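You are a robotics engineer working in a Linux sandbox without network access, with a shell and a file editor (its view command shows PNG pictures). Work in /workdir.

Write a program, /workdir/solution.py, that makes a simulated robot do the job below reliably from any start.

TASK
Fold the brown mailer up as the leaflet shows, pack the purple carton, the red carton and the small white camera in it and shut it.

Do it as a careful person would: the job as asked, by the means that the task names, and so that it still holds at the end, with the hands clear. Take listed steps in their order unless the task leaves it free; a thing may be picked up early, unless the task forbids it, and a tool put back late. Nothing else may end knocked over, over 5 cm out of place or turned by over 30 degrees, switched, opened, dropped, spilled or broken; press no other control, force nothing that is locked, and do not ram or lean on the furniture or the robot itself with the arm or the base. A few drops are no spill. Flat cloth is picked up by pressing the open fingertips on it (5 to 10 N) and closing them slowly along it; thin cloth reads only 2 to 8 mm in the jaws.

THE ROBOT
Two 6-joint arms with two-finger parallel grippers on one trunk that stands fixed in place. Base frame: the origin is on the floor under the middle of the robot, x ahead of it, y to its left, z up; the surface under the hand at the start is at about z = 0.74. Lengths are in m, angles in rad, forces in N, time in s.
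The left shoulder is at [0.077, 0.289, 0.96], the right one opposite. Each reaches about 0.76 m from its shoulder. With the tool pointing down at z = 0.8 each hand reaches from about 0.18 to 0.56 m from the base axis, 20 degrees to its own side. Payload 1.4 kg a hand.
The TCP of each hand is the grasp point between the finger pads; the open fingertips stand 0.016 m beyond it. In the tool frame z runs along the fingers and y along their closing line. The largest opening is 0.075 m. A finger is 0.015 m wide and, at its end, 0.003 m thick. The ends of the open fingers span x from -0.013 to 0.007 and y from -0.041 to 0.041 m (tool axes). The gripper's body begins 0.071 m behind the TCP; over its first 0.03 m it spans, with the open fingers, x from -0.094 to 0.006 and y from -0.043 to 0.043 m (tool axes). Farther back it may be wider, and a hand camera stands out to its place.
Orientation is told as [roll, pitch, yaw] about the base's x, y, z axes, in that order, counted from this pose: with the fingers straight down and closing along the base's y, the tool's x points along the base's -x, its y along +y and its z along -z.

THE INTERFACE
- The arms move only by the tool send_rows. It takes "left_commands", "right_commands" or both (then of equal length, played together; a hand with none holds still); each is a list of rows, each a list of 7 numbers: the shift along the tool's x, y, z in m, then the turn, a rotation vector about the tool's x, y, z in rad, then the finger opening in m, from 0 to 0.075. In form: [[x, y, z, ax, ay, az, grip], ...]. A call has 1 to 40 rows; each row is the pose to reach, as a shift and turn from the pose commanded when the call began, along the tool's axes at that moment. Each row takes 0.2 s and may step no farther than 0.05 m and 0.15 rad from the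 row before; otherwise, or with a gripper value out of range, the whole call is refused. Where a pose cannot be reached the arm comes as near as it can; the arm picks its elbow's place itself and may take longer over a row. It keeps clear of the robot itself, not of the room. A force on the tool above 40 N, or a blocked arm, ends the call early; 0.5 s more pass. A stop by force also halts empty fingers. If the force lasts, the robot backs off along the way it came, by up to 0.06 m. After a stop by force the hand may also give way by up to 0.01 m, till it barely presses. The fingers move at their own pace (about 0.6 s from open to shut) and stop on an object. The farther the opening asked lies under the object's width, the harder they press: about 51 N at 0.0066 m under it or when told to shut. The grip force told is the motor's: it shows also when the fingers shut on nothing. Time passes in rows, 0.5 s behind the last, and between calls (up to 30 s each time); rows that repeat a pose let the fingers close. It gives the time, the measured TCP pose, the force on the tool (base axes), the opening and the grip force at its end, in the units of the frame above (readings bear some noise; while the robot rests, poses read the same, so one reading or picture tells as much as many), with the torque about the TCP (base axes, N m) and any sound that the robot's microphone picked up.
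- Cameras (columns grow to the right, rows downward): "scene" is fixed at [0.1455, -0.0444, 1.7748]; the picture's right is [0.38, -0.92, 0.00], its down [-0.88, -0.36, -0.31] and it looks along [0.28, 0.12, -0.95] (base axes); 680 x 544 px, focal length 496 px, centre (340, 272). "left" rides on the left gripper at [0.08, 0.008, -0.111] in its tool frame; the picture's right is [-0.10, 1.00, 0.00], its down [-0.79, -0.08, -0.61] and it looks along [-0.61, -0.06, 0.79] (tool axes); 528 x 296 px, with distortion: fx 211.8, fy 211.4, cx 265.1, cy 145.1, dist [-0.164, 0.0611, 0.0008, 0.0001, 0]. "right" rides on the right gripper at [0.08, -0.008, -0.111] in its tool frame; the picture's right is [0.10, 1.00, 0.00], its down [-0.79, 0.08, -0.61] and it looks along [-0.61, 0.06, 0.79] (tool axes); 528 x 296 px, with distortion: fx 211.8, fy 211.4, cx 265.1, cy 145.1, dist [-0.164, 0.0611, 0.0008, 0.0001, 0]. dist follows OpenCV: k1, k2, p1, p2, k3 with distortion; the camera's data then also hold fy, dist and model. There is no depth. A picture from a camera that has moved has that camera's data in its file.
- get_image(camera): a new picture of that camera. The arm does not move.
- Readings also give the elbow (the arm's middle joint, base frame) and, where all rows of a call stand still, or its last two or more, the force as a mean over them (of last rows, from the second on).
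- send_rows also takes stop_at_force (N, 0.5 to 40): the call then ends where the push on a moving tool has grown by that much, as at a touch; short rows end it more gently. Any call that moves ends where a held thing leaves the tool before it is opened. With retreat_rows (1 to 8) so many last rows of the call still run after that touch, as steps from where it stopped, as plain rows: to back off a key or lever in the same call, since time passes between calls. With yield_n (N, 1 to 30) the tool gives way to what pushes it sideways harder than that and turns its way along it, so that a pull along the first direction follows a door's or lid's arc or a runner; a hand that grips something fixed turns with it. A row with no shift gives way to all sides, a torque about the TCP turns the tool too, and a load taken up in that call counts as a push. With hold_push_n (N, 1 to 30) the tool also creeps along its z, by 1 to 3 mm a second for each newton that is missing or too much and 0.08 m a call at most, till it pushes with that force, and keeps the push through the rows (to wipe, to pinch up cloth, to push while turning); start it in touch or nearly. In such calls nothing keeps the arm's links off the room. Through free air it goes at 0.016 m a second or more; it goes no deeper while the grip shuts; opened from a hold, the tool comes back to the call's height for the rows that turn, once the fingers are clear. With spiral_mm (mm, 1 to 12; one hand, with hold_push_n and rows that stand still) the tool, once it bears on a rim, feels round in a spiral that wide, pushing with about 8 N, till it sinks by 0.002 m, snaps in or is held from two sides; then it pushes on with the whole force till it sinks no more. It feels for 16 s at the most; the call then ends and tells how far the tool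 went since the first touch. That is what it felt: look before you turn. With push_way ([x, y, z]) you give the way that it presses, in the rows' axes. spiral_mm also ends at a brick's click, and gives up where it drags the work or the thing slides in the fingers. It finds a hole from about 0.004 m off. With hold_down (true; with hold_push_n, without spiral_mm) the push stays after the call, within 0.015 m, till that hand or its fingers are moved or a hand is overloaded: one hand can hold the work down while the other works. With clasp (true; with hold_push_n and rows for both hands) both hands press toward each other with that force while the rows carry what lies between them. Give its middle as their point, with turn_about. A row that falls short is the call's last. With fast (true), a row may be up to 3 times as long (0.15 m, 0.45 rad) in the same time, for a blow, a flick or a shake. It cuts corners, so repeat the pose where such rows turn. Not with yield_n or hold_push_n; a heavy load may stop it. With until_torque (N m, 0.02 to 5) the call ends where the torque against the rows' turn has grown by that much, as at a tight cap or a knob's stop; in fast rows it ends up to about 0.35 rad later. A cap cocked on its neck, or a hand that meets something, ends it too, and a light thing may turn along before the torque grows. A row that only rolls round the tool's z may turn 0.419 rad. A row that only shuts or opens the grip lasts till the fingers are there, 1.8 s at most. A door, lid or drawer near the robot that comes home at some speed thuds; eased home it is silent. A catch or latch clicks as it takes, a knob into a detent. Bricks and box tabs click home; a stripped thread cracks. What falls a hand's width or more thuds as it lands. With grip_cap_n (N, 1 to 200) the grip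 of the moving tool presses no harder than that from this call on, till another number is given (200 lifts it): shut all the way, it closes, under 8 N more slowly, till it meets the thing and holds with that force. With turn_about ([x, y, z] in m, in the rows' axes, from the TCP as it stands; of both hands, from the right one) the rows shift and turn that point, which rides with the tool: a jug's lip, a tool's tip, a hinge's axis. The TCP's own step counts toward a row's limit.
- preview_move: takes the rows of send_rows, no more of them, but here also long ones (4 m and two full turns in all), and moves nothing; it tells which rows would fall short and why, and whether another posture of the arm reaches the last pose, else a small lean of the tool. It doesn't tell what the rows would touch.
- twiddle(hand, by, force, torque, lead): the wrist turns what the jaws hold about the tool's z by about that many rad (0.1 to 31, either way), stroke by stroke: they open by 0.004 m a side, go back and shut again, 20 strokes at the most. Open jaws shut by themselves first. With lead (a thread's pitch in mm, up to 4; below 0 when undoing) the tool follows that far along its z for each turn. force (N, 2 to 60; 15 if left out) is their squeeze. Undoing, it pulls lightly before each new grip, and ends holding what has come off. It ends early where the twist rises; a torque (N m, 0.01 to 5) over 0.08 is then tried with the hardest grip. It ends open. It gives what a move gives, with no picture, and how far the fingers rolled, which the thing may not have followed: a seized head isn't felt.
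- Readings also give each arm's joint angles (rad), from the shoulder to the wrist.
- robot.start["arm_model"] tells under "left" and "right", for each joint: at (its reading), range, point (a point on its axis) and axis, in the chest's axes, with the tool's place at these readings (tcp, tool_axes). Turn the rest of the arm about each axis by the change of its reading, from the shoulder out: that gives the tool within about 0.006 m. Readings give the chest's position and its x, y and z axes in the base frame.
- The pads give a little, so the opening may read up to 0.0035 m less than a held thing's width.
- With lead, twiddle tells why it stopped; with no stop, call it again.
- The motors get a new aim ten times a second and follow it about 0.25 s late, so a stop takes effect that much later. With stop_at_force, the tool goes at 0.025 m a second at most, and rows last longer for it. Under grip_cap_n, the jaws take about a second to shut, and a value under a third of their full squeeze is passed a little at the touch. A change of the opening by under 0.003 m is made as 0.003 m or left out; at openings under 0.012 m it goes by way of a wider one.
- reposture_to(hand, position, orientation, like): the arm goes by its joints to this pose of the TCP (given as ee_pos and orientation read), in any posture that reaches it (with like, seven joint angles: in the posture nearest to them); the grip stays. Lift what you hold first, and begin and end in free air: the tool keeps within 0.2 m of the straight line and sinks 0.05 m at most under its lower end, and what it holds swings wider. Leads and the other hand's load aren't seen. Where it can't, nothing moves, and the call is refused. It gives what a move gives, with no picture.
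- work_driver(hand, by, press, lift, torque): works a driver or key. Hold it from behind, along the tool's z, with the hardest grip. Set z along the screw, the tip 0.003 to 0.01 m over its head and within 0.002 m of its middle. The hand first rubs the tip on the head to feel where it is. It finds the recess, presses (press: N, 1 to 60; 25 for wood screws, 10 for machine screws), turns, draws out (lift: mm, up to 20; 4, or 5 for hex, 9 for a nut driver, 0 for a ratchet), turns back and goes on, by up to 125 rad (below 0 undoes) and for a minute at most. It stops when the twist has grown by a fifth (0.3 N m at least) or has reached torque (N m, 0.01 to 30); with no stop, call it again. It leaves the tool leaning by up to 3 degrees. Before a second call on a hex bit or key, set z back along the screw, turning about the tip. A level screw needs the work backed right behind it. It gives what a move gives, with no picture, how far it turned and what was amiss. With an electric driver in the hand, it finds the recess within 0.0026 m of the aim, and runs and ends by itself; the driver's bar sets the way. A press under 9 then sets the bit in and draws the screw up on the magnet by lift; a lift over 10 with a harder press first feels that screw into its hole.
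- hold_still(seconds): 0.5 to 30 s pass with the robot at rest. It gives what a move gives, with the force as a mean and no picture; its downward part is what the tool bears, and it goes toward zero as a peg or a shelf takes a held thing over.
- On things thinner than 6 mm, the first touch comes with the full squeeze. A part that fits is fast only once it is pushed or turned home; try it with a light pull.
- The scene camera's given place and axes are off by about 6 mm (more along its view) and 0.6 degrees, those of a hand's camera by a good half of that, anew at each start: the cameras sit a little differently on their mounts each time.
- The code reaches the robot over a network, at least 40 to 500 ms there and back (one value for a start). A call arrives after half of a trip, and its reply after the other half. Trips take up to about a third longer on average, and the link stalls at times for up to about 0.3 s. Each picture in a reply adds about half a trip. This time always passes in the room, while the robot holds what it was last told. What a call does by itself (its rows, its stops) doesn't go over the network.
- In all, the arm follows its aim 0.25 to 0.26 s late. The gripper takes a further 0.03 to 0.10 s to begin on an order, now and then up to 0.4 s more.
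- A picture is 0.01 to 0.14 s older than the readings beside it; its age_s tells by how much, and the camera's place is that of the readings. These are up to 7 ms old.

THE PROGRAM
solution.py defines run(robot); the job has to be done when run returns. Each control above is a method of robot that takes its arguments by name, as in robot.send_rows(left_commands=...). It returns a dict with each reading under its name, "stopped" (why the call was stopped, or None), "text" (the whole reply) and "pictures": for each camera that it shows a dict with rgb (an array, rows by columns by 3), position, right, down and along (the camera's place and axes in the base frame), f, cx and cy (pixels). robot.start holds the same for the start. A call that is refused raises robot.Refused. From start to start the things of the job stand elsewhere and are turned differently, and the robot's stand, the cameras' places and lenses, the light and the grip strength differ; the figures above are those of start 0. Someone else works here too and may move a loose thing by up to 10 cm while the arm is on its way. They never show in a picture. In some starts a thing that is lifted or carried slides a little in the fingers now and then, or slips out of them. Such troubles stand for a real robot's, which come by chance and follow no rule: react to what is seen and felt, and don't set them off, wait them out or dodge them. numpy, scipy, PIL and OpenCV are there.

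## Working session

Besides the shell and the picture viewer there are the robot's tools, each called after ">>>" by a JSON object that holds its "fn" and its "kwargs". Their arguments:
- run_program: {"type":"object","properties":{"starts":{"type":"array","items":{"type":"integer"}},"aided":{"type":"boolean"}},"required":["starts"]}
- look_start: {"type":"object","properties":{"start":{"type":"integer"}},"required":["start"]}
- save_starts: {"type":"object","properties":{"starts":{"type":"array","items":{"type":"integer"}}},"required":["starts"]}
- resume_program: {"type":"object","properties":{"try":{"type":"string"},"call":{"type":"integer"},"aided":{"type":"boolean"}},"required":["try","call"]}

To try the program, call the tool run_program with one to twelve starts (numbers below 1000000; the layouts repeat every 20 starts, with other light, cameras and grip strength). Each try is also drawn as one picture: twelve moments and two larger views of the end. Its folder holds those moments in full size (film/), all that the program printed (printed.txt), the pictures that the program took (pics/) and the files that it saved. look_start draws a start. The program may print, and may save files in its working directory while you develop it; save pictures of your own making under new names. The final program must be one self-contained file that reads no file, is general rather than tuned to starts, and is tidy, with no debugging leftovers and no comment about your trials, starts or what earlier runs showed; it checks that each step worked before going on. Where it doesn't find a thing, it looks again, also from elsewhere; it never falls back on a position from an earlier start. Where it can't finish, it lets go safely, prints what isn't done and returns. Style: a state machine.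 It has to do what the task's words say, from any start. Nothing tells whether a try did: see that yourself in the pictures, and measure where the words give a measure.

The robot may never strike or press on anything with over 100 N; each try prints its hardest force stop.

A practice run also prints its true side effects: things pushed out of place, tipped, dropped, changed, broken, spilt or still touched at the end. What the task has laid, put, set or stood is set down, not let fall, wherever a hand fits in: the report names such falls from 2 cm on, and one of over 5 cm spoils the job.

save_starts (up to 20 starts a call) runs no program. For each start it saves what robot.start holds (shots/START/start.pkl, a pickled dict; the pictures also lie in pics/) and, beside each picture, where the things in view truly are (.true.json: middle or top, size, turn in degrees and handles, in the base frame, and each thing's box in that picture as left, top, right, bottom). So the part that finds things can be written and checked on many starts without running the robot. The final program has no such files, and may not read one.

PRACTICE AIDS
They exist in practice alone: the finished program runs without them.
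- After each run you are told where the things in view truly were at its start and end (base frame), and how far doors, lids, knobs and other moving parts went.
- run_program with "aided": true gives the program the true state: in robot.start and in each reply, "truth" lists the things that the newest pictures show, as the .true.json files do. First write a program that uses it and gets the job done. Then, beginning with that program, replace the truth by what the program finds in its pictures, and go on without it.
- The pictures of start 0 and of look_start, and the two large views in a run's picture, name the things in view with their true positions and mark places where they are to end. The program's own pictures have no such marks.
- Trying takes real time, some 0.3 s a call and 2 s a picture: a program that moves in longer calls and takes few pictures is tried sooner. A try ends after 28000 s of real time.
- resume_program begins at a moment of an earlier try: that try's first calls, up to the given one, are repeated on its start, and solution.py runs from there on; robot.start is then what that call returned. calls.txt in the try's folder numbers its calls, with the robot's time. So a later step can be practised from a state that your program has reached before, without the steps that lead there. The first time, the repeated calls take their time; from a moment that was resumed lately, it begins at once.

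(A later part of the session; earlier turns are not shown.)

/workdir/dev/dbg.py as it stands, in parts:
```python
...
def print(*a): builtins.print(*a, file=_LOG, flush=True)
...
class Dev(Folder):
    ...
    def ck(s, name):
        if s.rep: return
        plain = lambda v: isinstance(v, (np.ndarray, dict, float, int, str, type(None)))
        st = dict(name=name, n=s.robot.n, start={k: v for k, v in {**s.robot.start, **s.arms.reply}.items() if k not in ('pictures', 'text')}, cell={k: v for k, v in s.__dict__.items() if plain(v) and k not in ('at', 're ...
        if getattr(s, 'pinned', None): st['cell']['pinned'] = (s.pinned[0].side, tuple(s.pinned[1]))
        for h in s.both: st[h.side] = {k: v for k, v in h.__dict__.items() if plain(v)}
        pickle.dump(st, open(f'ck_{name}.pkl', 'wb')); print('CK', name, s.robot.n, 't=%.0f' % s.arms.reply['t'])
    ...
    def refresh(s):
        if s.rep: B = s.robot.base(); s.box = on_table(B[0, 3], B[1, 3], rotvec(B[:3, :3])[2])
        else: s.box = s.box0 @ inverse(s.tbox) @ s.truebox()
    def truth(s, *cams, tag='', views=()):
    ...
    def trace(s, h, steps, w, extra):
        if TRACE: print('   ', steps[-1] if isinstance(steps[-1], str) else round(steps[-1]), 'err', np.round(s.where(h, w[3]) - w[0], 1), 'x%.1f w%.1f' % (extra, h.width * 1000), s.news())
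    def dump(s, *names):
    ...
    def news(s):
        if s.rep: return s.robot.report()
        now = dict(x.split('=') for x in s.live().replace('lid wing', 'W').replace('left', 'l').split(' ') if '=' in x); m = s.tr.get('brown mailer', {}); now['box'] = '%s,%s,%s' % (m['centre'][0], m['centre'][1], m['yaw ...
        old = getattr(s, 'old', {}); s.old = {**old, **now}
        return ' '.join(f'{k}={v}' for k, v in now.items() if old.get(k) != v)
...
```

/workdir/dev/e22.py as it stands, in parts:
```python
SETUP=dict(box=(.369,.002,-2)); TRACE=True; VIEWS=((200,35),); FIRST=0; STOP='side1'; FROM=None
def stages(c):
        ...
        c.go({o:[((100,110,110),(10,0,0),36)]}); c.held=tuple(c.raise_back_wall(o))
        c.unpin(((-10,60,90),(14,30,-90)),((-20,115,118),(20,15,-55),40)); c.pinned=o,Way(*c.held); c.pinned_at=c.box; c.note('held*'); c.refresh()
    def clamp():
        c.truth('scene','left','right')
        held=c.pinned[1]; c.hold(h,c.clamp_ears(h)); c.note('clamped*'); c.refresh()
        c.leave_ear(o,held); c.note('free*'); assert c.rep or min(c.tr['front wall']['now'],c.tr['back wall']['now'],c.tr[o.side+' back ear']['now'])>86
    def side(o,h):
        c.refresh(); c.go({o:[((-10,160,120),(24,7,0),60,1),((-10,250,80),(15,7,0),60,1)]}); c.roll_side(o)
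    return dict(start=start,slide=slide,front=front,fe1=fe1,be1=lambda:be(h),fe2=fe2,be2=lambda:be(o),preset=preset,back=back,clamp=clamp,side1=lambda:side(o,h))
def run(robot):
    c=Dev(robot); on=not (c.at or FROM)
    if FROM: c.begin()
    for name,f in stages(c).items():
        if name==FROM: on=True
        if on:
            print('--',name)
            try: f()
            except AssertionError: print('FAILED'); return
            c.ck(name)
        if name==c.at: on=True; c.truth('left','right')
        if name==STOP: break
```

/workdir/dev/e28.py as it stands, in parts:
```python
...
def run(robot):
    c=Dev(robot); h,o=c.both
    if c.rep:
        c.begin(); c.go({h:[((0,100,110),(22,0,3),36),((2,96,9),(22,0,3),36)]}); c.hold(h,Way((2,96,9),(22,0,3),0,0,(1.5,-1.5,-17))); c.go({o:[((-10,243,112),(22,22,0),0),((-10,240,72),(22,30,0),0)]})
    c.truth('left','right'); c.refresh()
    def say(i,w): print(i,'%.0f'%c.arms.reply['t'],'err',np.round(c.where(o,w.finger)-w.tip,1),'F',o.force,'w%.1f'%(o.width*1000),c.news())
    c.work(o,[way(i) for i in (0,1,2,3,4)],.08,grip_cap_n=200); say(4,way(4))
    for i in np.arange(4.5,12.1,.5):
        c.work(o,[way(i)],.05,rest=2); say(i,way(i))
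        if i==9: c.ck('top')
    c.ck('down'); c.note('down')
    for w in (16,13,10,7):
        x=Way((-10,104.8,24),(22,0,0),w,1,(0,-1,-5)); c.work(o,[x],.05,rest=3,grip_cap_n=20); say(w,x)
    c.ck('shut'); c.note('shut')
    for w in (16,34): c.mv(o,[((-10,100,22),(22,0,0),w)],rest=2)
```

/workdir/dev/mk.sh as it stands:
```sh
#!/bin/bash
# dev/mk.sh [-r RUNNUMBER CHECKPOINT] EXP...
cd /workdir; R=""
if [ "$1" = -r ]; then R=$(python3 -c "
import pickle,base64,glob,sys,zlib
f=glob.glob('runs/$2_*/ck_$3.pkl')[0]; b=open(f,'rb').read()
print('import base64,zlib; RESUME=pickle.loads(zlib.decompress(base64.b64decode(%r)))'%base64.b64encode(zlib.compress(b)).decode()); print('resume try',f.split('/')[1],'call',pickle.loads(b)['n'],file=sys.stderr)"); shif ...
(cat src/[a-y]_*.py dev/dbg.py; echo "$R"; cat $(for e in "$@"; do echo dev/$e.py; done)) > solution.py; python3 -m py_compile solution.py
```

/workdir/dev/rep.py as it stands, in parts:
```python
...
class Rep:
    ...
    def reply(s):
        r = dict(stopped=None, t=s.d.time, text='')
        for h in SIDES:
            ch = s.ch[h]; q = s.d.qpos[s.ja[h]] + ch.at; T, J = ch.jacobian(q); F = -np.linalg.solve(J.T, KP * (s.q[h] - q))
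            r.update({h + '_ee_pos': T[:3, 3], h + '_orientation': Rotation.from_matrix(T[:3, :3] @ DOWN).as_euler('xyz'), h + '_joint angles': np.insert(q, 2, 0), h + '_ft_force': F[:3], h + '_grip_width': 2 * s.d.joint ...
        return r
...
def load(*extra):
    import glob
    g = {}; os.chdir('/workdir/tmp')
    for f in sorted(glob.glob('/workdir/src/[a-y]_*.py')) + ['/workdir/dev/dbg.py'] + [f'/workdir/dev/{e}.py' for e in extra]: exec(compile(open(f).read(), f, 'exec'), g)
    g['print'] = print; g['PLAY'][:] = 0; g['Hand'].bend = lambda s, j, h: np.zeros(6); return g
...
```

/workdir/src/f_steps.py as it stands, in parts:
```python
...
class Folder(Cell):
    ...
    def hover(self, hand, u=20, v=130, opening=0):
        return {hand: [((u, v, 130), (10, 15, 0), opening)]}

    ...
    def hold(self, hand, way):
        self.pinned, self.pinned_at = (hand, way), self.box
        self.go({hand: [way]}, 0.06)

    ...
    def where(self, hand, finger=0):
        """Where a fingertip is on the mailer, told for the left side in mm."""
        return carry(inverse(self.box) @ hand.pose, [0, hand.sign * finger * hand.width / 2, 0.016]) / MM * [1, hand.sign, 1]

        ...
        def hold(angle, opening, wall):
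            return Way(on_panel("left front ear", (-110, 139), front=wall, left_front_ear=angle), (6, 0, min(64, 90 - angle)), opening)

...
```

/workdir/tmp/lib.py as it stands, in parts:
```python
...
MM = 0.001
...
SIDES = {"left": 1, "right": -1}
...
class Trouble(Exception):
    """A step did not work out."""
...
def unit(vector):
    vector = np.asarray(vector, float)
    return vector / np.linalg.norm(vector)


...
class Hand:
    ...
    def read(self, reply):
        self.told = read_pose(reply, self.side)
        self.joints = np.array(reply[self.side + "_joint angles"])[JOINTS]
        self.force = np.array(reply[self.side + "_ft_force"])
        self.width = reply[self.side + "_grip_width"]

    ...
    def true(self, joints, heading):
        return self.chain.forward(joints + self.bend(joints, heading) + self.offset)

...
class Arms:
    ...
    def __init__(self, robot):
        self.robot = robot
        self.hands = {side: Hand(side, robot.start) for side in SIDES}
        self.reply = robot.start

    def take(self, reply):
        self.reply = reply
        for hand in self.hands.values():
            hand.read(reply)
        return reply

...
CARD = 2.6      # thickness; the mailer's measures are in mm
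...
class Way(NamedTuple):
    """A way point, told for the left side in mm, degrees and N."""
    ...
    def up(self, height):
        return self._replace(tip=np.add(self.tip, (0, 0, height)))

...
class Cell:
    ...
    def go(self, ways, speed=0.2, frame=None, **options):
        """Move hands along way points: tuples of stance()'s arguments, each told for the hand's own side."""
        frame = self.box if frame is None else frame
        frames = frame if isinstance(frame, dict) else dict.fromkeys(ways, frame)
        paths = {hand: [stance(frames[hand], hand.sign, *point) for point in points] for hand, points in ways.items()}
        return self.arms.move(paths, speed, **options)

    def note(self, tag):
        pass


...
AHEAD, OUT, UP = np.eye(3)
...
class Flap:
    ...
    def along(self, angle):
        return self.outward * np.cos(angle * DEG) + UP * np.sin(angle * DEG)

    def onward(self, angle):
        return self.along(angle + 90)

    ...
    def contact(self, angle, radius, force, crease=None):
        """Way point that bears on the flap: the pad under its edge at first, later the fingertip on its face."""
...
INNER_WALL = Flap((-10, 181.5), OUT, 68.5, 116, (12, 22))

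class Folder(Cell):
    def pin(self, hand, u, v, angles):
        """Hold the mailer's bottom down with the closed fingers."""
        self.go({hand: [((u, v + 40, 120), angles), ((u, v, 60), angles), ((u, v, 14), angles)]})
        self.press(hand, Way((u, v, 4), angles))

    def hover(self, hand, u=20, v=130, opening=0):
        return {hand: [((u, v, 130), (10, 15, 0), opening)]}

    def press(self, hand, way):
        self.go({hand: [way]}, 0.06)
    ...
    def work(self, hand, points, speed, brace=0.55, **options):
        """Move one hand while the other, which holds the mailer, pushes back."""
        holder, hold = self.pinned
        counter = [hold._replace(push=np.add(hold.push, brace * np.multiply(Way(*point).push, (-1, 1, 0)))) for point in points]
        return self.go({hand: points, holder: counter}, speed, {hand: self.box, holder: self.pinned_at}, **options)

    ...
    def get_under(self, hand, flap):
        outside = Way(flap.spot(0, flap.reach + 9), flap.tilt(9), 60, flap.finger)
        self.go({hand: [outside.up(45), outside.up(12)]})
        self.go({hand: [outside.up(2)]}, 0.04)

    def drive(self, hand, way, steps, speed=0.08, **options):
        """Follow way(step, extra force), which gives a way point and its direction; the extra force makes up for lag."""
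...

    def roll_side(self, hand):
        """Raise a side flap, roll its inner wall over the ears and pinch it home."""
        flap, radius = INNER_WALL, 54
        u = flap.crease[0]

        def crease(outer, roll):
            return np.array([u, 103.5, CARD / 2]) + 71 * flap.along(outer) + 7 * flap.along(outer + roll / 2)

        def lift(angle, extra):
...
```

```bash
cd /workdir && cut -c1-190 $(ls -d runs/* | tail -1)/out.txt
```

```text
up 337 tip [-17.1  98.1  20.6] F [-0.5  1.6 -0.4] w19.5 0.5 (89.4 71.3 99.5) tab v85.3 z3.4
tilt 338 tip [13.6 98.6 25. ] F [-0.3  1.1  0.9] w19.5 0.5 (89.4 70.1 100.7) tab v85.4 z3.5
press 340 tip [ 12.9 100.5  17.8] F [-4.1 -0.9 19.9] w19.5 1.0 (89.4 73.4 98.4) tab v86.5 z2.9
CK pressed 262 t=340
step 342 tip [ 12.8 100.5  17.7] F [-2.8 -2.7 21.4] w17.1 10.8 (89.5 73.0 100.2) tab v88.3 z2.7
step 345 tip [ 12.5 102.2  17.8] F [-6.  -2.4 20.8] w11.7 1.9 (89.9 69.4 109.0) tab v94.9 z2.5
close 347 tip [ 13.1 103.   17.9] F [-3.4  1.3 20. ] w8.7 35.4 (90.0 69.2 110.9) tab v97.1 z2.5
more 349 tip [  9.9 103.6  13.2] F [-4.2  0.2 27.7] w8.7 35.8 (90.0 69.2 110.9) tab v97.1 z2.5
ease 351 tip [18.7 99.1 22.8] F [-1.3  0.9 -0.4] w15.3 0.4 (89.7 68.3 106.2) tab v90.1 z3.0
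press 354 tip [ 13.7 100.1  15.2] F [-3.5 -2.7 26.3] w15.9 4.5 (89.6 71.0 103.8) tab v90.3 z2.7
step 356 tip [ 14.4 100.6  16.5] F [-2.7 -1.5 29.1] w12.9 10.6 (89.8 69.9 106.2) tab v92.0 z2.6
roll-2 357 tip [ 13.7 100.2  14.4] F [-5.6 -4.5 26.8] w13.2 12.8 (89.9 69.6 106.7) tab v92.3 z2.6
roll-4 359 tip [ 14.1 101.1  15.1] F [-4.  -5.1 27.2] w12.6 10.0 (90.0 69.3 109.1) tab v94.9 z2.5
roll-6 361 tip [ 14.6 102.2  15.3] F [-4.  -5.5 28. ] w13.5 14.5 (90.4 77.1 103.1) tab v96.9 z1.5
   **  {'heard': 'click, click'}
roll-8 362 tip [ 14.8 102.   15.1] F [-5.4 -9.8 26.5] w15.0 33.1 (90.4 79.5 100.7) tab v96.9 z1.2
hard 365 tip [ 12.2 103.   10.9] F [-5.2 -9.7 34. ] w15.0 32.8 (90.4 79.5 100.7) tab v96.9 z1.2
roll-4 369 tip [  9.5 103.7   8.1] F [-1.9 -1.6 32.7] w11.4 6.5 (90.3 82.3 98.0) tab v96.9 z0.9
roll0 371 tip [ 11.1 102.4   9.6] F [-0.4  4.9 25.4] w12.6 0.1 (89.5 89.5 89.9) tab v95.7 z0.1
roll4 372 tip [ 10.8 102.1   9.3] F [-0.5  6.1 26.3] w12.6 0.0 (89.5 90.1 89.3) tab v95.7 z0.1
open30 374 tip [ 17.2 101.5  21.8] F [-0.4  0.3 -1.4] w30.6 0.0 (89.6 90.1 89.3) tab v95.7 z0.0
```

```bash
cd /workdir
python3 - <<'E'
import re
p='src/b_arms.py'; s=open(p).read()
s=s.replace('''        self.reply = robot.start

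    def take(self, reply):
        self.reply = reply
''','''        self.reply = robot.start
        self.clicks = 0

    def take(self, reply):
        self.reply = reply
        self.clicks += str(reply.get("heard")).count("click")
''')
open(p,'w').write(s)
p='src/f_steps.py'; s=open(p).read()
i=s.index('    def roll_side(self, hand):')
s=s[:i]+'''    def lift_side(self, hand):
        """Raise a side flap by its edge till it stays up, and come round to its outer face."""
        flap = INNER_WALL
        u = flap.crease[0]

        def lift(angle, extra):
            outer = np.interp(angle, (10, 25, 50, 105), (0, 6, 16, 60))
            crease = np.array([u, 103.5, CARD / 2]) + 71 * flap.along(outer) + 7 * flap.along(outer + (angle - outer) / 3)
            return flap.contact(angle, 60, 0.5 + angle / 100 + extra, crease), flap.onward(angle)

        self.get_under(hand, flap)
        self.drive(hand, lift, np.linspace(12, 105, 8))
        self.work(hand, [lift(angle, -1)[0] for angle in (80, 55)] + [((u, 245, z), (22, 15, 0), 45, 1) for z in (80, 112)], 0.14, grip_cap_n=200)
        self.work(hand, [((u, 243, 112), (22, 22, 0), opening) for opening in (20, 0)] + [((u, 240, 72), (22, 30, 0), 0)], 0.14)

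    def roll_side(self, hand):
        """Roll a raised side flap over the ears: the inner fingertip folds, the outer one backs the outer wall."""

        def way(step, extra=0.0):
            u, v, z, ahead, lead, opening, inward, down = (np.interp(step, range(len(ROLL)), column) for column in ROLL.T)
            push = -inward * OUT - down * UP
            return Way((u, v, z), (ahead, lead, 0), opening, -1, push + extra * unit(push)), unit(push)

        self.work(hand, [way(step)[0] for step in range(5)], 0.08)
        self.drive(hand, way, np.arange(4.5, len(ROLL) - 0.9, 0.5), 0.05)

    def lock_side(self, hand):
        """Press on a rolled side with the palm and ease its tabs over the slots till they drop in."""

        def pressing(force, opening, lead=0):
            return Way((24, 104.8 - opening / 2, 22), (42, lead, 0), opening, 0, (0, 0, -force), bear=(-62, 0, 55))

        clicks = self.arms.clicks
        for force in (20, 25, 28):
            self.go({hand: [pressing(0, 15, 1), pressing(force, 15, 1)]}, 0.05, rest=4)
            self.trace(hand, ['pressed'], pressing(force, 15), 0)
            self.go({hand: [pressing(force, 12, 1)]}, 0.05, rest=2)
            for lead in (-2, -5, -8, -10):
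                self.go({hand: [pressing(force, 12, lead)]}, 0.009, rest=1)
                self.trace(hand, [lead], pressing(force, 12), 0)
                if self.arms.clicks > clicks:
                    break
            self.go({hand: [pressing(force, 12, 1), pressing(26, 15)]}, 0.02, rest=5)
            self.trace(hand, ['home'], pressing(force, 15), 0)
            if self.arms.clicks > clicks:
                break
        self.go({hand: [pressing(0, 15), pressing(0, 30).up(6)]}, 0.1)
        return self.arms.clicks > clicks
'''
s=s.replace('''

class Folder(Cell):''','''
# The inner fingertip's way while it rolls a side: u, v, z, ahead, lead, opening, inward and downward push.
# It starts close to the top crease, which would otherwise stay straight.
ROLL = np.array([
    (-10, 215, 75, 22, 33, 0, 0.5, -0.5), (-10, 193, 101, 22, 33, 0, 1, -0.3), (-10, 159, 113, 22, 36, 0, 1.3, 0),
    (-10, 125, 106, 22, 38, 12, 1.4, 0), (-10, 103, 91.5, 22, 38, 24, 2, 0.5), (-10, 96.4, 88.6, 22, 38, 24, 5, 4),
    (-10, 91, 85, 22, 38, 24, 6, 6), (-10, 86, 78.5, 22, 38, 24, 5, 9), (-8, 57, 77, 22, 16, 50, 2, 4),
    (-4, 57, 60, 25, 14, 50, 1.5, 5), (2, 60, 44, 29, 10, 46, 1.5, 4), (12, 72, 32, 35, 5, 33, 1.5, 3), (24, 89.8, 27, 42, 1, 15, 1.5, 1)])


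class Folder(Cell):''')
open(p,'w').write(s)
p='dev/dbg.py'; s=open(p).read()
s=s.replace("'x%.1f w%.1f' % (extra, h.width * 1000), s.news())","'x%.1f w%.1f F%.0f' % (extra, h.width * 1000, h.force[2]), s.news())").replace("steps[-1] if isinstance(steps[-1], str) else round(steps[-1])","steps[-1] if isinstance(steps[-1], str) else round(float(steps[-1]), 1)")
open(p,'w').write(s)
p='dev/e22.py'; s=open(p).read()
s=s.replace("c.refresh(); c.go({o:[((-10,160,120),(24,7,0),60,1),((-10,250,80),(15,7,0),60,1)]}); c.roll_side(o)","""c.refresh()
        if c.at!='raised' or o is c.left: c.go({o:[((-10,160,120),(24,7,0),60,1),((-10,250,80),(15,7,0),60,1)]}); c.lift_side(o); c.note('lifted')
        c.roll_side(o); c.ck('rolled'+o.side); c.note('rolled*'); assert c.lock_side(o) or c.rep; c.note('locked')""")
s=s.replace("on=not (c.at or FROM)","on=not (c.at or FROM)\n    if c.at=='raised': c.truth('left','right'); stages(c)['side1'](); c.ck('side1'); return")
open(p,'w').write(s)
E
cat src/[a-y]_*.py > tmp/lib.py; cat > /tmp/t.py <<'E'
exec(open('/workdir/tmp/lib.py').read()); exec(open('/workdir/dev/e28.py').read().split('def way')[0])
print(np.round(np.array(ROLL)[:8,:2],1).tolist())
E
python3 /tmp/t.py; dev/mk.sh -r 052 raised e22
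```

```text
[[214.4, 75.3], [190.8, 100.7], [159.3, 113.3], [124.7, 105.8], [103.4, 91.3], [96.4, 88.6], [90.9, 85.0], [86.0, 78.5]]resume try 052_start11 call 235
```

>>> {"fn": "resume_program", "kwargs": {"try": "052_start11", "call": 235, "aided": true}}

```text
start 11: the program ran to its end; ended at 340 s after 27 calls; force stops 0; side effects: mailer left front ear is still touched; mailer left back ear is still touched; picture: runs/055_start11/film.png
truly, at the start (base frame, m): brown mailer middle [0.369, 0.002, 0.741], turned -92.0 degrees; purple carton middle [0.495, -0.225, 0.748], turned -86.0 degrees; brown mailer inside top [0.373, 0.002, 0.743], turned -92.0 degrees; red carton middle [0.634, -0.232, 0.748], turned -119.0 degrees; small white camera middle [0.483, 0.225, 0.754], turned -85.0 degrees; brown mailer right wall top middle [0.363, -0.176, 0.741], turned to 0.0 degrees (shut 90.0, open 0.0); brown mailer right inner wall middle [0.362, -0.214, 0.741], turned to 0.0 degrees (shut 90.0, open 0.0); brown mailer left front ear middle [0.277, 0.133, 0.741], turned to -0.0 degrees (shut 90.0, open 0.0); brown mailer right outer wall middle [0.364, -0.137, 0.741], turned to 0.0 degrees (shut 90.0, open 0.0); brown mailer left outer wall middle [0.373, 0.141, 0.741], turned to 0.0 degrees (shut 90.0, open 0.0); brown mailer left wall top middle [0.375, 0.18, 0.741], turned to 0.0 degrees (shut 90.0, open 0.0); brown mailer left inner wall middle [0.376, 0.218, 0.741], turned to 0.0 degrees (shut 90.0, open 0.0); brown mailer right front ear middle [0.269, -0.122, 0.741], turned to -0.0 degrees (shut 90.0, open 0.0); brown mailer right back ear middle [0.46, -0.129, 0.741], turned to 0.0 degrees (shut 90.0, open 0.0); brown mailer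 front wall middle [0.272, 0.005, 0.741], turned to 0.0 degrees (shut 90.0, open 0.0); travel bottle middle [0.495, -0.32, 0.782], turned -115.0 degrees
truly, at the end (base frame, m): brown mailer middle [0.395, 0.001, 0.742], turned -89.0 degrees; purple carton middle [0.495, -0.225, 0.748], turned -86.0 degrees; red carton middle [0.634, -0.232, 0.748], turned -119.0 degrees; small white camera middle [0.486, 0.224, 0.754], turned -88.0 degrees; brown mailer right inner wall middle [0.396, -0.096, 0.778], turned to 95.7 degrees (shut 90.0, open 0.0); brown mailer right outer wall middle [0.396, -0.103, 0.777], turned to 89.7 degrees (shut 90.0, open 0.0); brown mailer left front ear middle [0.36, 0.1, 0.775], turned to 91.0 degrees (shut 90.0, open 0.0); brown mailer right front ear middle [0.363, -0.1, 0.775], turned to 89.6 degrees (shut 90.0, open 0.0); brown mailer right wall top middle [0.396, -0.1, 0.813], turned to 83.7 degrees (shut 90.0, open 0.0); brown mailer left back ear middle [0.427, 0.1, 0.775], turned to 91.2 degrees (shut 90.0, open 0.0); brown mailer left outer wall middle [0.393, 0.14, 0.742], turned to 0.3 degrees (shut 90.0, open 0.0); brown mailer left wall top middle [0.393, 0.178, 0.742], turned to -0.1 degrees (shut 90.0, open 0.0); brown mailer back wall middle [0.456, 0.001, 0.777], turned to 90.6 degrees (shut 90.0, open 0.0); brown mailer front wall middle [0.334, 0.0, 0.777], turned to 91.1 degrees (shut 90.0, open 0.0); brown mailer right lid wing middle [0.458, -0.117, 0.873], turned to -1.5 degrees (shut 90.0, open 0.0); brown mailer left inner wall middle [0.392, 0.216, 0.751], turned to 14.7 degrees (shut 90.0, open 0.0)
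truly, parts that move: brown mailer right wall top turns from 90 (shut) to 0 (open) degrees: 0 at the start, 0 to 83.7 on the way, 83.7 at the end; brown mailer right inner wall turns from 90 (shut) to 0 (open) degrees: 0 at the start, 0 to 112.1 on the way, 95.7 at the end; brown mailer left front ear turns from 90 (shut) to 0 (open) degrees: -0 at the start, -0 to 91.6 on the way, 91 at the end; brown mailer right outer wall turns from 90 (shut) to 0 (open) degrees: 0 at the start, 0 to 90.6 on the way, 89.7 at the end; brown mailer left outer wall turns from 90 (shut) to 0 (open) degrees: 0 at the start, 0 to 0.9 on the way, 0.3 at the end; brown mailer left wall top turns from 90 (shut) to 0 (open) degrees: 0 at the start, -0.1 to 0 on the way, -0.1 at the end; brown mailer left inner wall turns from 90 (shut) to 0 (open) degrees: 0 at the start, 0 to 14.7 on the way, 14.7 at the end; brown mailer right front ear turns from 90 (shut) to 0 (open) degrees: -0 at the start, -0 to 98.6 on the way, 89.6 at the end
```

```bash
cd /workdir && cut -c1-190 $(ls -d runs/* | tail -1)/out.txt
```

```text
    box [0.391, -0.003, 0.743] -91.0 1 rinner wall=16 rwall top=1 router wall=27
    5.0 err [-3.9 -2.4 -0.3] x-0.3 w24.0 F6 top=16 rinner=34 router=90 rFE=94 rBE=99 rW=-3 box=0.39,-0.003,-91.0
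    6.0 err [-4.1 -1.5  0.2] x-0.4 w24.0 F8 top=31 rinner=35 rFE=96 rW=-4
    7.0 err [-4.1  1.  -1.3] x-0.5 w24.3 F10 top=58 rW=-2
    8.0 err [-5.9  0.8 -1.5] x-0.7 w49.5 F7 top=61 lFE=90 rinner=34 lBE=90
    9.0 err [-8.3 -0.2 -4.5] x-1.3 w49.8 F6 top=62 rinner=59 router=91 rFE=98 front=91
    10.0 err [-9.7  0.4 -3.7] x-1.8 w44.4 F3 rinner=76 router=90 rFE=99 back=91 box=0.391,-0.003,-91.0
    11.0 err [-9.9  1.5 -6.3] x-2.0 w31.2 F2 rinner=96 rFE=95 lFE=91 top=63 rBE=96 lBE=91 box=0.391,-0.003,-90.0
    12.0 err [-6.5 -0.1 -4.5] x-2.0 w14.7 F2 rinner=112 lFE=92 rBE=90 rFE=90 top=62 lBE=92 box=0.393,-0.002,-89.0
CK rolledright 246 t=318
rolled*    box [0.393, -0.002, 0.742] -89.0 0 
    pressed err [-9.9  1.2 -5.5] x0.0 w14.7 F24 rinner=104 lFE=91 top=71
    -2.0 err [-10.5  -0.4  -7.4] x0.0 w13.2 F26 rinner=108 top=70 box=0.394,-0.001,-89.0
    -5.0 err [-9.5 -1.1 -6.1] x0.0 w12.9 F26 rinner=110 top=69
    -8.0 err [-9.3  0.2 -6.3] x0.0 w14.1 F26 rinner=108 top=72
    -10.0 err [-10.4  -0.7  -7.5] x0.0 w14.7 F26 rinner=107 top=73 lBE=91 box=0.395,0.0,-89.0
    home err [-11.7  -1.3  -8.8] x0.0 w15.0 F24 rinner=96 top=83 box=0.395,0.001,-89.0
locked    box [0.395, 0.001, 0.742] -89.0 0 
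CK side1 262 t=339
```

```bash
cd /workdir
python3 - <<'E'
p='src/f_steps.py'; s=open(p).read()
i=s.index('        clicks = self.arms.clicks\n')
s=s[:i]+'''        clicks = self.arms.clicks
        for force in (21, 25, 28):
            self.go({hand: [pressing(0, 15, 1), pressing(force, 15, 1)]}, 0.05, rest=4)
            self.trace(hand, ['pressed'], pressing(force, 15), 0)
            self.go({hand: [pressing(force, 12, lead) for lead in (0, -9, 1)]}, 0.011)
            self.trace(hand, ['swept'], pressing(force, 15), 0)
            self.go({hand: [pressing(30, 15, 2)]}, 0.02, rest=12)
            self.trace(hand, ['home'], pressing(force, 15), 0)
            if self.arms.clicks > clicks:
                return pressing(17, 10)._replace(grip=0)
        raise Trouble(f"the tabs of the {hand.side} side do not click in")

    def let_go(self, hand, angles):
        """Open the jaws that hold a wall and draw them out upward."""
        here = Way(self.where(hand), angles, 26)
        self.go({hand: [here._replace(opening=hand.width / MM, grip=0)]}, 0.1)
        self.go({hand: [here, here._replace(tip=(0, 98, 105), angles=(24, 0, 0))]}, 0.12, grip_cap_n=200)
'''
s=s.replace("(-4, 57, 60, 25, 14, 50, 1.5, 5), (2, 60, 44, 29, 10, 46, 1.5, 4), (12, 72, 32, 35, 5, 33, 1.5, 3), (24, 89.8, 27, 42, 1, 15, 1.5, 1)","(-4, 57, 60, 25, 14, 50, 1.5, 4), (2, 60, 44, 29, 10, 46, 1.5, 2), (12, 72, 32, 35, 5, 33, 1.5, 0.5), (24, 89.8, 27, 42, 1, 15, 1.5, 0)")
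open(p,'w').write(s)
p='dev/e22.py'; s=open(p).read()
s=s.replace("assert c.lock_side(o) or c.rep; c.note('locked')","c.note('rolled')")
s=s.replace("c.ck('rolled'+o.side); c.note('rolled*'); c.note('rolled')","c.note('rolled*')")
s=s.replace("    return dict(start=start","""    def lock1():
        w=c.lock_side(o); c.note('locked'); c.refresh(); a=c.pinned[1].angles; c.hold(o,w); c.let_go(h,a); c.note('free*')
    def lock2():
        c.lock_side(h); c.note('locked'); c.refresh(); c.let_go(h,(42,0,0)); c.let_go(o,(42,0,0)); c.go({**c.hover(h,0,170),**c.hover(o,0,170)}); c.note('free*')
    return dict(start=start""")
s=s.replace("side1=lambda:side(o,h))","rolledright=lambda:side(o,h),lock1=lock1,side2=lambda:side(h,o),lock2=lock2)")
s=s.replace("    if c.at=='raised': c.truth('left','right'); stages(c)['side1'](); c.ck('side1'); return\n","").replace("STOP='side1'","STOP='lock2'").replace("if c.at!='raised' or o is c.left: c.go","c.go")
open(p,'w').write(s)
E
tail -22 dev/e22.py; dev/mk.sh -r 055 rolledright e22
```

```text
        c.leave_ear(o,held); c.note('free*'); assert c.rep or min(c.tr['front wall']['now'],c.tr['back wall']['now'],c.tr[o.side+' back ear']['now'])>86
    def side(o,h):
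        c.refresh()
        c.go({o:[((-10,160,120),(24,7,0),60,1),((-10,250,80),(15,7,0),60,1)]}); c.lift_side(o); c.note('lifted')
        c.roll_side(o); c.note('rolled*')
    def lock1():
        w=c.lock_side(o); c.note('locked'); c.refresh(); a=c.pinned[1].angles; c.hold(o,w); c.let_go(h,a); c.note('free*')
    def lock2():
        c.lock_side(h); c.note('locked'); c.refresh(); c.let_go(h,(42,0,0)); c.let_go(o,(42,0,0)); c.go({**c.hover(h,0,170),**c.hover(o,0,170)}); c.note('free*')
    return dict(start=start,slide=slide,front=front,fe1=fe1,be1=lambda:be(h),fe2=fe2,be2=lambda:be(o),preset=preset,back=back,clamp=clamp,rolledright=lambda:side(o,h),lock1=lock1,side2=lambda:side(h,o),lock2=lock2)
def run(robot):
    c=Dev(robot); on=not (c.at or FROM)
    if FROM: c.begin()
    for name,f in stages(c).items():
        if name==FROM: on=True
        if on:
            print('--',name)
            try: f()
            except AssertionError: print('FAILED'); return
            c.ck(name)
        if name==c.at: on=True; c.truth('left','right')
        if name==STOP: breakresume try 055_start11 call 246
```

>>> {"fn": "resume_program", "kwargs": {"try": "055_start11", "call": 246, "aided": true}}

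```text
start 11: the program ran to its end; ended at 400 s after 60 calls; force stops 0; side effects: none; picture: runs/056_start11/film.png
truly, at the start (base frame, m): brown mailer middle [0.369, 0.002, 0.741], turned -92.0 degrees; purple carton middle [0.495, -0.225, 0.748], turned -86.0 degrees; brown mailer inside top [0.373, 0.002, 0.743], turned -92.0 degrees; red carton middle [0.634, -0.232, 0.748], turned -119.0 degrees; small white camera middle [0.483, 0.225, 0.754], turned -85.0 degrees; brown mailer right wall top middle [0.363, -0.176, 0.741], turned to 0.0 degrees (shut 90.0, open 0.0); brown mailer right inner wall middle [0.362, -0.214, 0.741], turned to 0.0 degrees (shut 90.0, open 0.0); brown mailer left front ear middle [0.277, 0.133, 0.741], turned to -0.0 degrees (shut 90.0, open 0.0); brown mailer right outer wall middle [0.364, -0.137, 0.741], turned to 0.0 degrees (shut 90.0, open 0.0); brown mailer left outer wall middle [0.373, 0.141, 0.741], turned to 0.0 degrees (shut 90.0, open 0.0); brown mailer left wall top middle [0.375, 0.18, 0.741], turned to 0.0 degrees (shut 90.0, open 0.0); brown mailer left inner wall middle [0.376, 0.218, 0.741], turned to 0.0 degrees (shut 90.0, open 0.0); brown mailer right front ear middle [0.269, -0.122, 0.741], turned to -0.0 degrees (shut 90.0, open 0.0); brown mailer right back ear middle [0.46, -0.129, 0.741], turned to 0.0 degrees (shut 90.0, open 0.0); brown mailer front wall middle [0.272, 0.005, 0.741], turned to 0.0 degrees (shut 90.0, open 0.0); travel bottle middle [0.495, -0.32, 0.782], turned -115.0 degrees
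truly, at the end (base frame, m): brown mailer middle [0.398, 0.002, 0.741], turned -90.0 degrees; purple carton middle [0.495, -0.225, 0.748], turned -86.0 degrees; brown mailer inside top [0.402, 0.002, 0.743], turned -90.0 degrees; red carton middle [0.634, -0.232, 0.748], turned -119.0 degrees; small white camera middle [0.486, 0.224, 0.754], turned -88.0 degrees; brown mailer left lid wing middle [0.46, 0.12, 0.873], turned to 0.1 degrees (shut 90.0, open 0.0); brown mailer right lid wing middle [0.46, -0.117, 0.873], turned to -1.4 degrees (shut 90.0, open 0.0); brown mailer left wall top middle [0.398, 0.102, 0.813], turned to 90.3 degrees (shut 90.0, open 0.0); brown mailer right wall top middle [0.398, -0.098, 0.813], turned to 89.3 degrees (shut 90.0, open 0.0); brown mailer left outer wall middle [0.398, 0.105, 0.777], turned to 89.6 degrees (shut 90.0, open 0.0); brown mailer right outer wall middle [0.398, -0.102, 0.777], turned to 89.6 degrees (shut 90.0, open 0.0); brown mailer left inner wall middle [0.398, 0.098, 0.777], turned to 89.1 degrees (shut 90.0, open 0.0); brown mailer right inner wall middle [0.398, -0.094, 0.778], turned to 90.1 degrees (shut 90.0, open 0.0); brown mailer lid middle [0.459, 0.002, 0.872], turned to -0.5 degrees (shut 90.0, open 0.0); brown mailer tuck flap middle [0.46, 0.002, 0.964], turned to 0.0 degrees (shut 90.0, open 0.0); travel bottle middle [0.495, -0.32, 0.782], turned -115.0 degrees
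truly, parts that move: brown mailer right wall top turns from 90 (shut) to 0 (open) degrees: 0 at the start, 0 to 90.8 on the way, 89.3 at the end; brown mailer right inner wall turns from 90 (shut) to 0 (open) degrees: 0 at the start, 0 to 112.1 on the way, 90.1 at the end; brown mailer left front ear turns from 90 (shut) to 0 (open) degrees: -0 at the start, -0 to 91.6 on the way, 90 at the end; brown mailer right outer wall turns from 90 (shut) to 0 (open) degrees: 0 at the start, 0 to 90.6 on the way, 89.6 at the end; brown mailer left outer wall turns from 90 (shut) to 0 (open) degrees: 0 at the start, 0 to 90.4 on the way, 89.6 at the end; brown mailer left wall top turns from 90 (shut) to 0 (open) degrees: 0 at the start, -0.1 to 98.8 on the way, 90.3 at the end; brown mailer left inner wall turns from 90 (shut) to 0 (open) degrees: 0 at the start, 0 to 108.1 on the way, 89.1 at the end; brown mailer right front ear turns from 90 (shut) to 0 (open) degrees: -0 at the start, -0 to 98.6 on the way, 89.6 at the end
```

```bash
cd /workdir && cut -c1-190 $(ls -d runs/* | tail -1)/out.txt
```

```text
-- lock1
    pressed err [-11.5   1.8  -6.9] x0.0 w14.7 F25 rinner=104 lFE=91 top=71
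    swept err [-9.8  1.2 -5.3] x0.0 w10.8 F20 rinner=109 top=69 box=0.394,0.0,-89.0
    home err [-12.8   0.3  -9.7] x0.0 w15.6 F25 rinner=108 top=70
    pressed err [-11.5   1.7 -10.3] x0.0 w13.8 F26 rinner=105
    swept err [-10.4  -2.9  -8.4] x0.0 w11.1 F21 rinner=97 top=82 lBE=91 back=90 box=0.395,0.004,-90.0
    home err [-12.   -2.9 -11.3] x0.0 w14.4 F22 rinner=95 top=85
locked    box [0.395, 0.004, 0.742] -90.0 0 
free*    box [0.395, 0.004, 0.741] -90.0 0 rinner wall=90 rwall top=91 lFE=89 lBE=89 lid=-1
CK lock1 266 t=347
-- side2
    25.3 err [-0.3 -2.2 -0.2] x-0.1 w50.1 F-0 rinner=90 linner=18 top=2 louter=4 rW=-1 lFE=89 box=0.395,0.004,-89.0
    51.9 err [-0.9 -1.9  0.6] x-0.4 w39.9 F-2 linner=28 top=8 louter=15
    78.4 err [-2.2 -1.3 -1.1] x-0.6 w30.3 F-2 top=10 linner=30 louter=39
    105.0 err [-2.5  0.1 -1.3] x-0.6 w23.4 F0 top=9 linner=29 louter=64
lifted    box [0.396, 0.004, 0.741] -89.0 0 linner wall=16 lwall top=1 louter wall=27
    5.0 err [-3.5 -3.1  1.5] x-0.2 w24.0 F6 top=91 linner=32 louter=90 lFE=90 box=0.396,0.004,-89.0
    6.0 err [-4.5 -2.7 -1.5] x-0.7 w24.0 F6 
    7.0 err [-4.9 -1.8 -5.4] x-1.5 w24.3 F7 linner=30
    8.0 err [-9.3 -1.  -5.7] x-2.0 w49.5 F0 linner=26
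    9.0 err [-9.4 -1.7 -3.8] x-2.0 w49.8 F4 linner=30
    10.0 err [-8.1  0.8 -0.9] x-2.0 w44.1 F2 linner=37
    11.0 err [-7.1  1.4 -2.3] x-1.9 w31.5 F3 linner=57
    12.0 err [-14.9  -7.4   0.7] x-2.0 w21.3 F14 linner=80 lBE=90 box=0.398,0.003,-90.0
rolled*    box [0.398, 0.003, 0.741] -90.0 0 
CK side2 290 t=374
-- lock2
    pressed err [-18.1   0.5 -10.2] x0.0 w15.0 F31 linner=108 top=70 box=0.399,0.002,-91.0
    swept err [-16.1   0.9  -8.1] x0.0 w11.7 F25 linner=90 top=90 box=0.4,0.002,-91.0
    home err [-20.    1.5 -14.2] x0.0 w14.4 F29 linner=89
locked    box [0.4, 0.002, 0.742] -91.0 0 
free*    box [0.398, 0.002, 0.741] -90.0 0 rwall top=89
CK lock2 306 t=399
```

```bash
cd /workdir
ls runs/056*/pics | grep png | tail -3; python3 dev/mont.py 056 1.4 2 - scene:-1, film:-1, left:-1, right:-1, | tail -1; ls start0/pics start0
```

```text
349_scene.png
350_left.png
351_right.png
start0:
pics

start0/pics:
000_left.json
000_left.png
000_right.json
000_right.png
000_scene.json
000_scene.png
```

View /workdir/tmp/a.png

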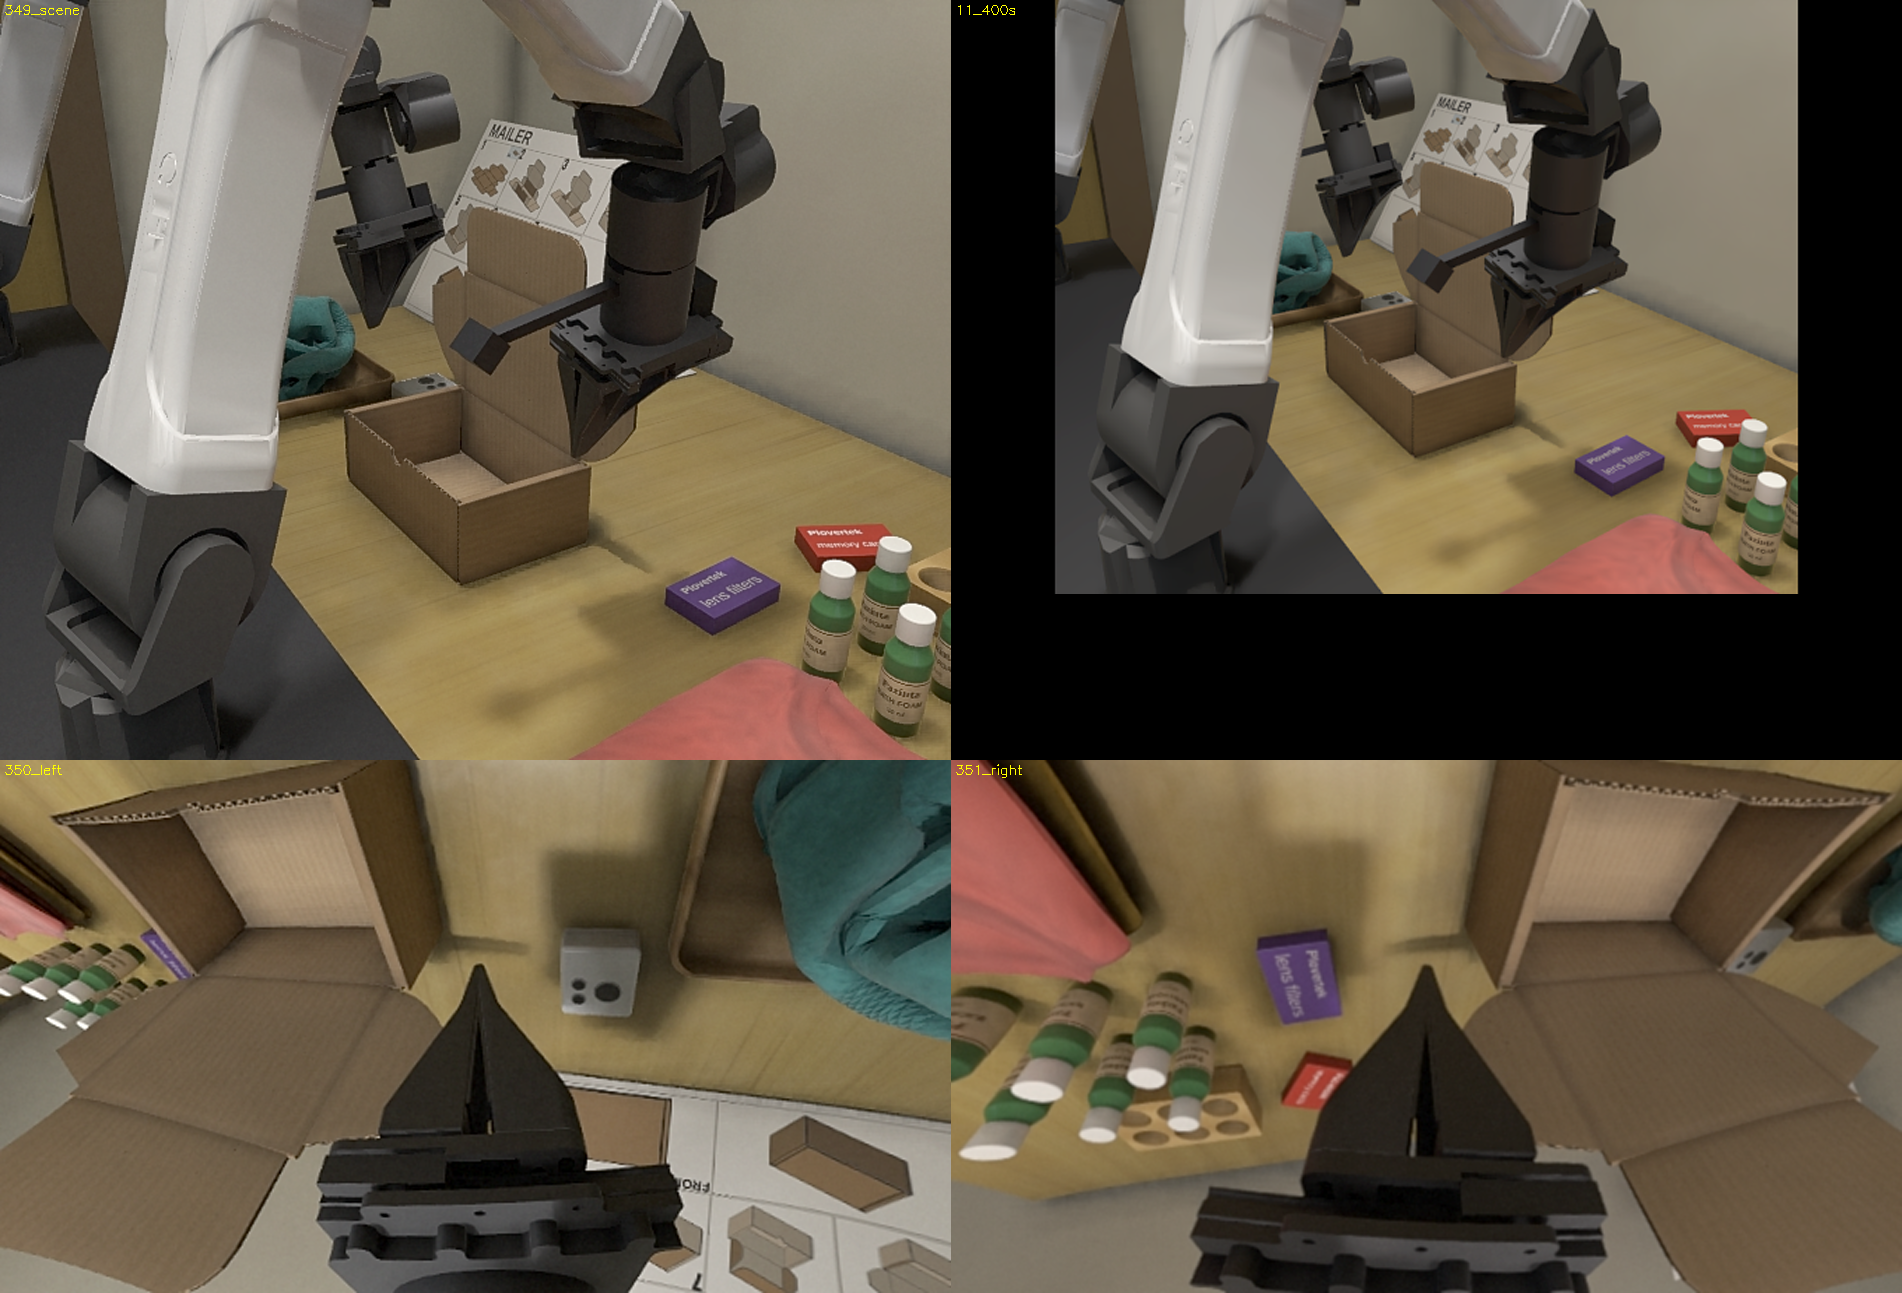

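```bash
cd /workdir && cat dev/layouts.py | head -30; python3 - <<'E'
import json,glob,numpy as np
for s in range(20):
    T={}
    for f in glob.glob(f'shots/{s}/pics/*.true.json'):
        for t in json.load(open(f)):
            if 'mailer ' in t['name']: continue
            T[(t['name'],tuple(t.get('centre',t.get('top'))))]=t
    def one(n):
        r=[t for (k,_),t in T.items() if k==n]; return '%4d %4d %3d'%(r[0]['centre'][0]*1000,r[0]['centre'][1]*1000,(r[0]['yaw']+180)%180-90) if r else '      -      '
    b=[(round(c[0]*1000),round(c[1]*1000)) for (k,c),t in T.items() if 'bottle' in k]
    oth=sorted({k for (k,c) in T if k not in('brown mailer','purple carton','red carton','small white camera') and 'bottle' not in k})
    print('%2d M'%s,one('brown mailer'),'| P',one('purple carton'),'| R',one('red carton'),'| C',one('small white camera'),'| b',sorted(b,key=lambda p:-p[1])[:3], oth if s<2 else '')
E
```

```text
import json,glob,numpy as np
L={}
for s in range(20):
    T={}
    for f in glob.glob(f'/workdir/shots/{s}/pics/*.true.json'):
        for t in json.load(open(f))['things']: T[t['name']]=t
    L[s]=T
if __name__=='__main__':
    print([ (k,v) for k,v in L[7].items() if 'mailer ' not in k or 'goal' in k][:8])
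    for s,T in L.items():
        m=T['brown mailer']; c=np.array(m['centre'][:2]); y=(m['yaw']+90+180)%360-180; a=np.radians(y); R=np.array([[np.cos(a),np.sin(a)],[-np.sin(a),np.cos(a)]])
        o=f'{s:2d} box {c[0]*1000:4.0f} {c[1]*1000:4.0f} {y:4.0f} |'
        for n in ('purple carton','red carton','small white camera'):
            t=T.get(n)
            o+= ' %s (%3.0f %4.0f y%4.0f) uv(%3.0f %4.0f)'%(n[0],*np.array(t['centre'][:2])*1000,t['yaw'],*(R@(t['centre'][:2]-c)*1000)) if t else ' '*32
        print(o)Traceback (most recent call last):
  File "<stdin>", line 6, in <module>
TypeError: string indices must be integers, not 'str'
```

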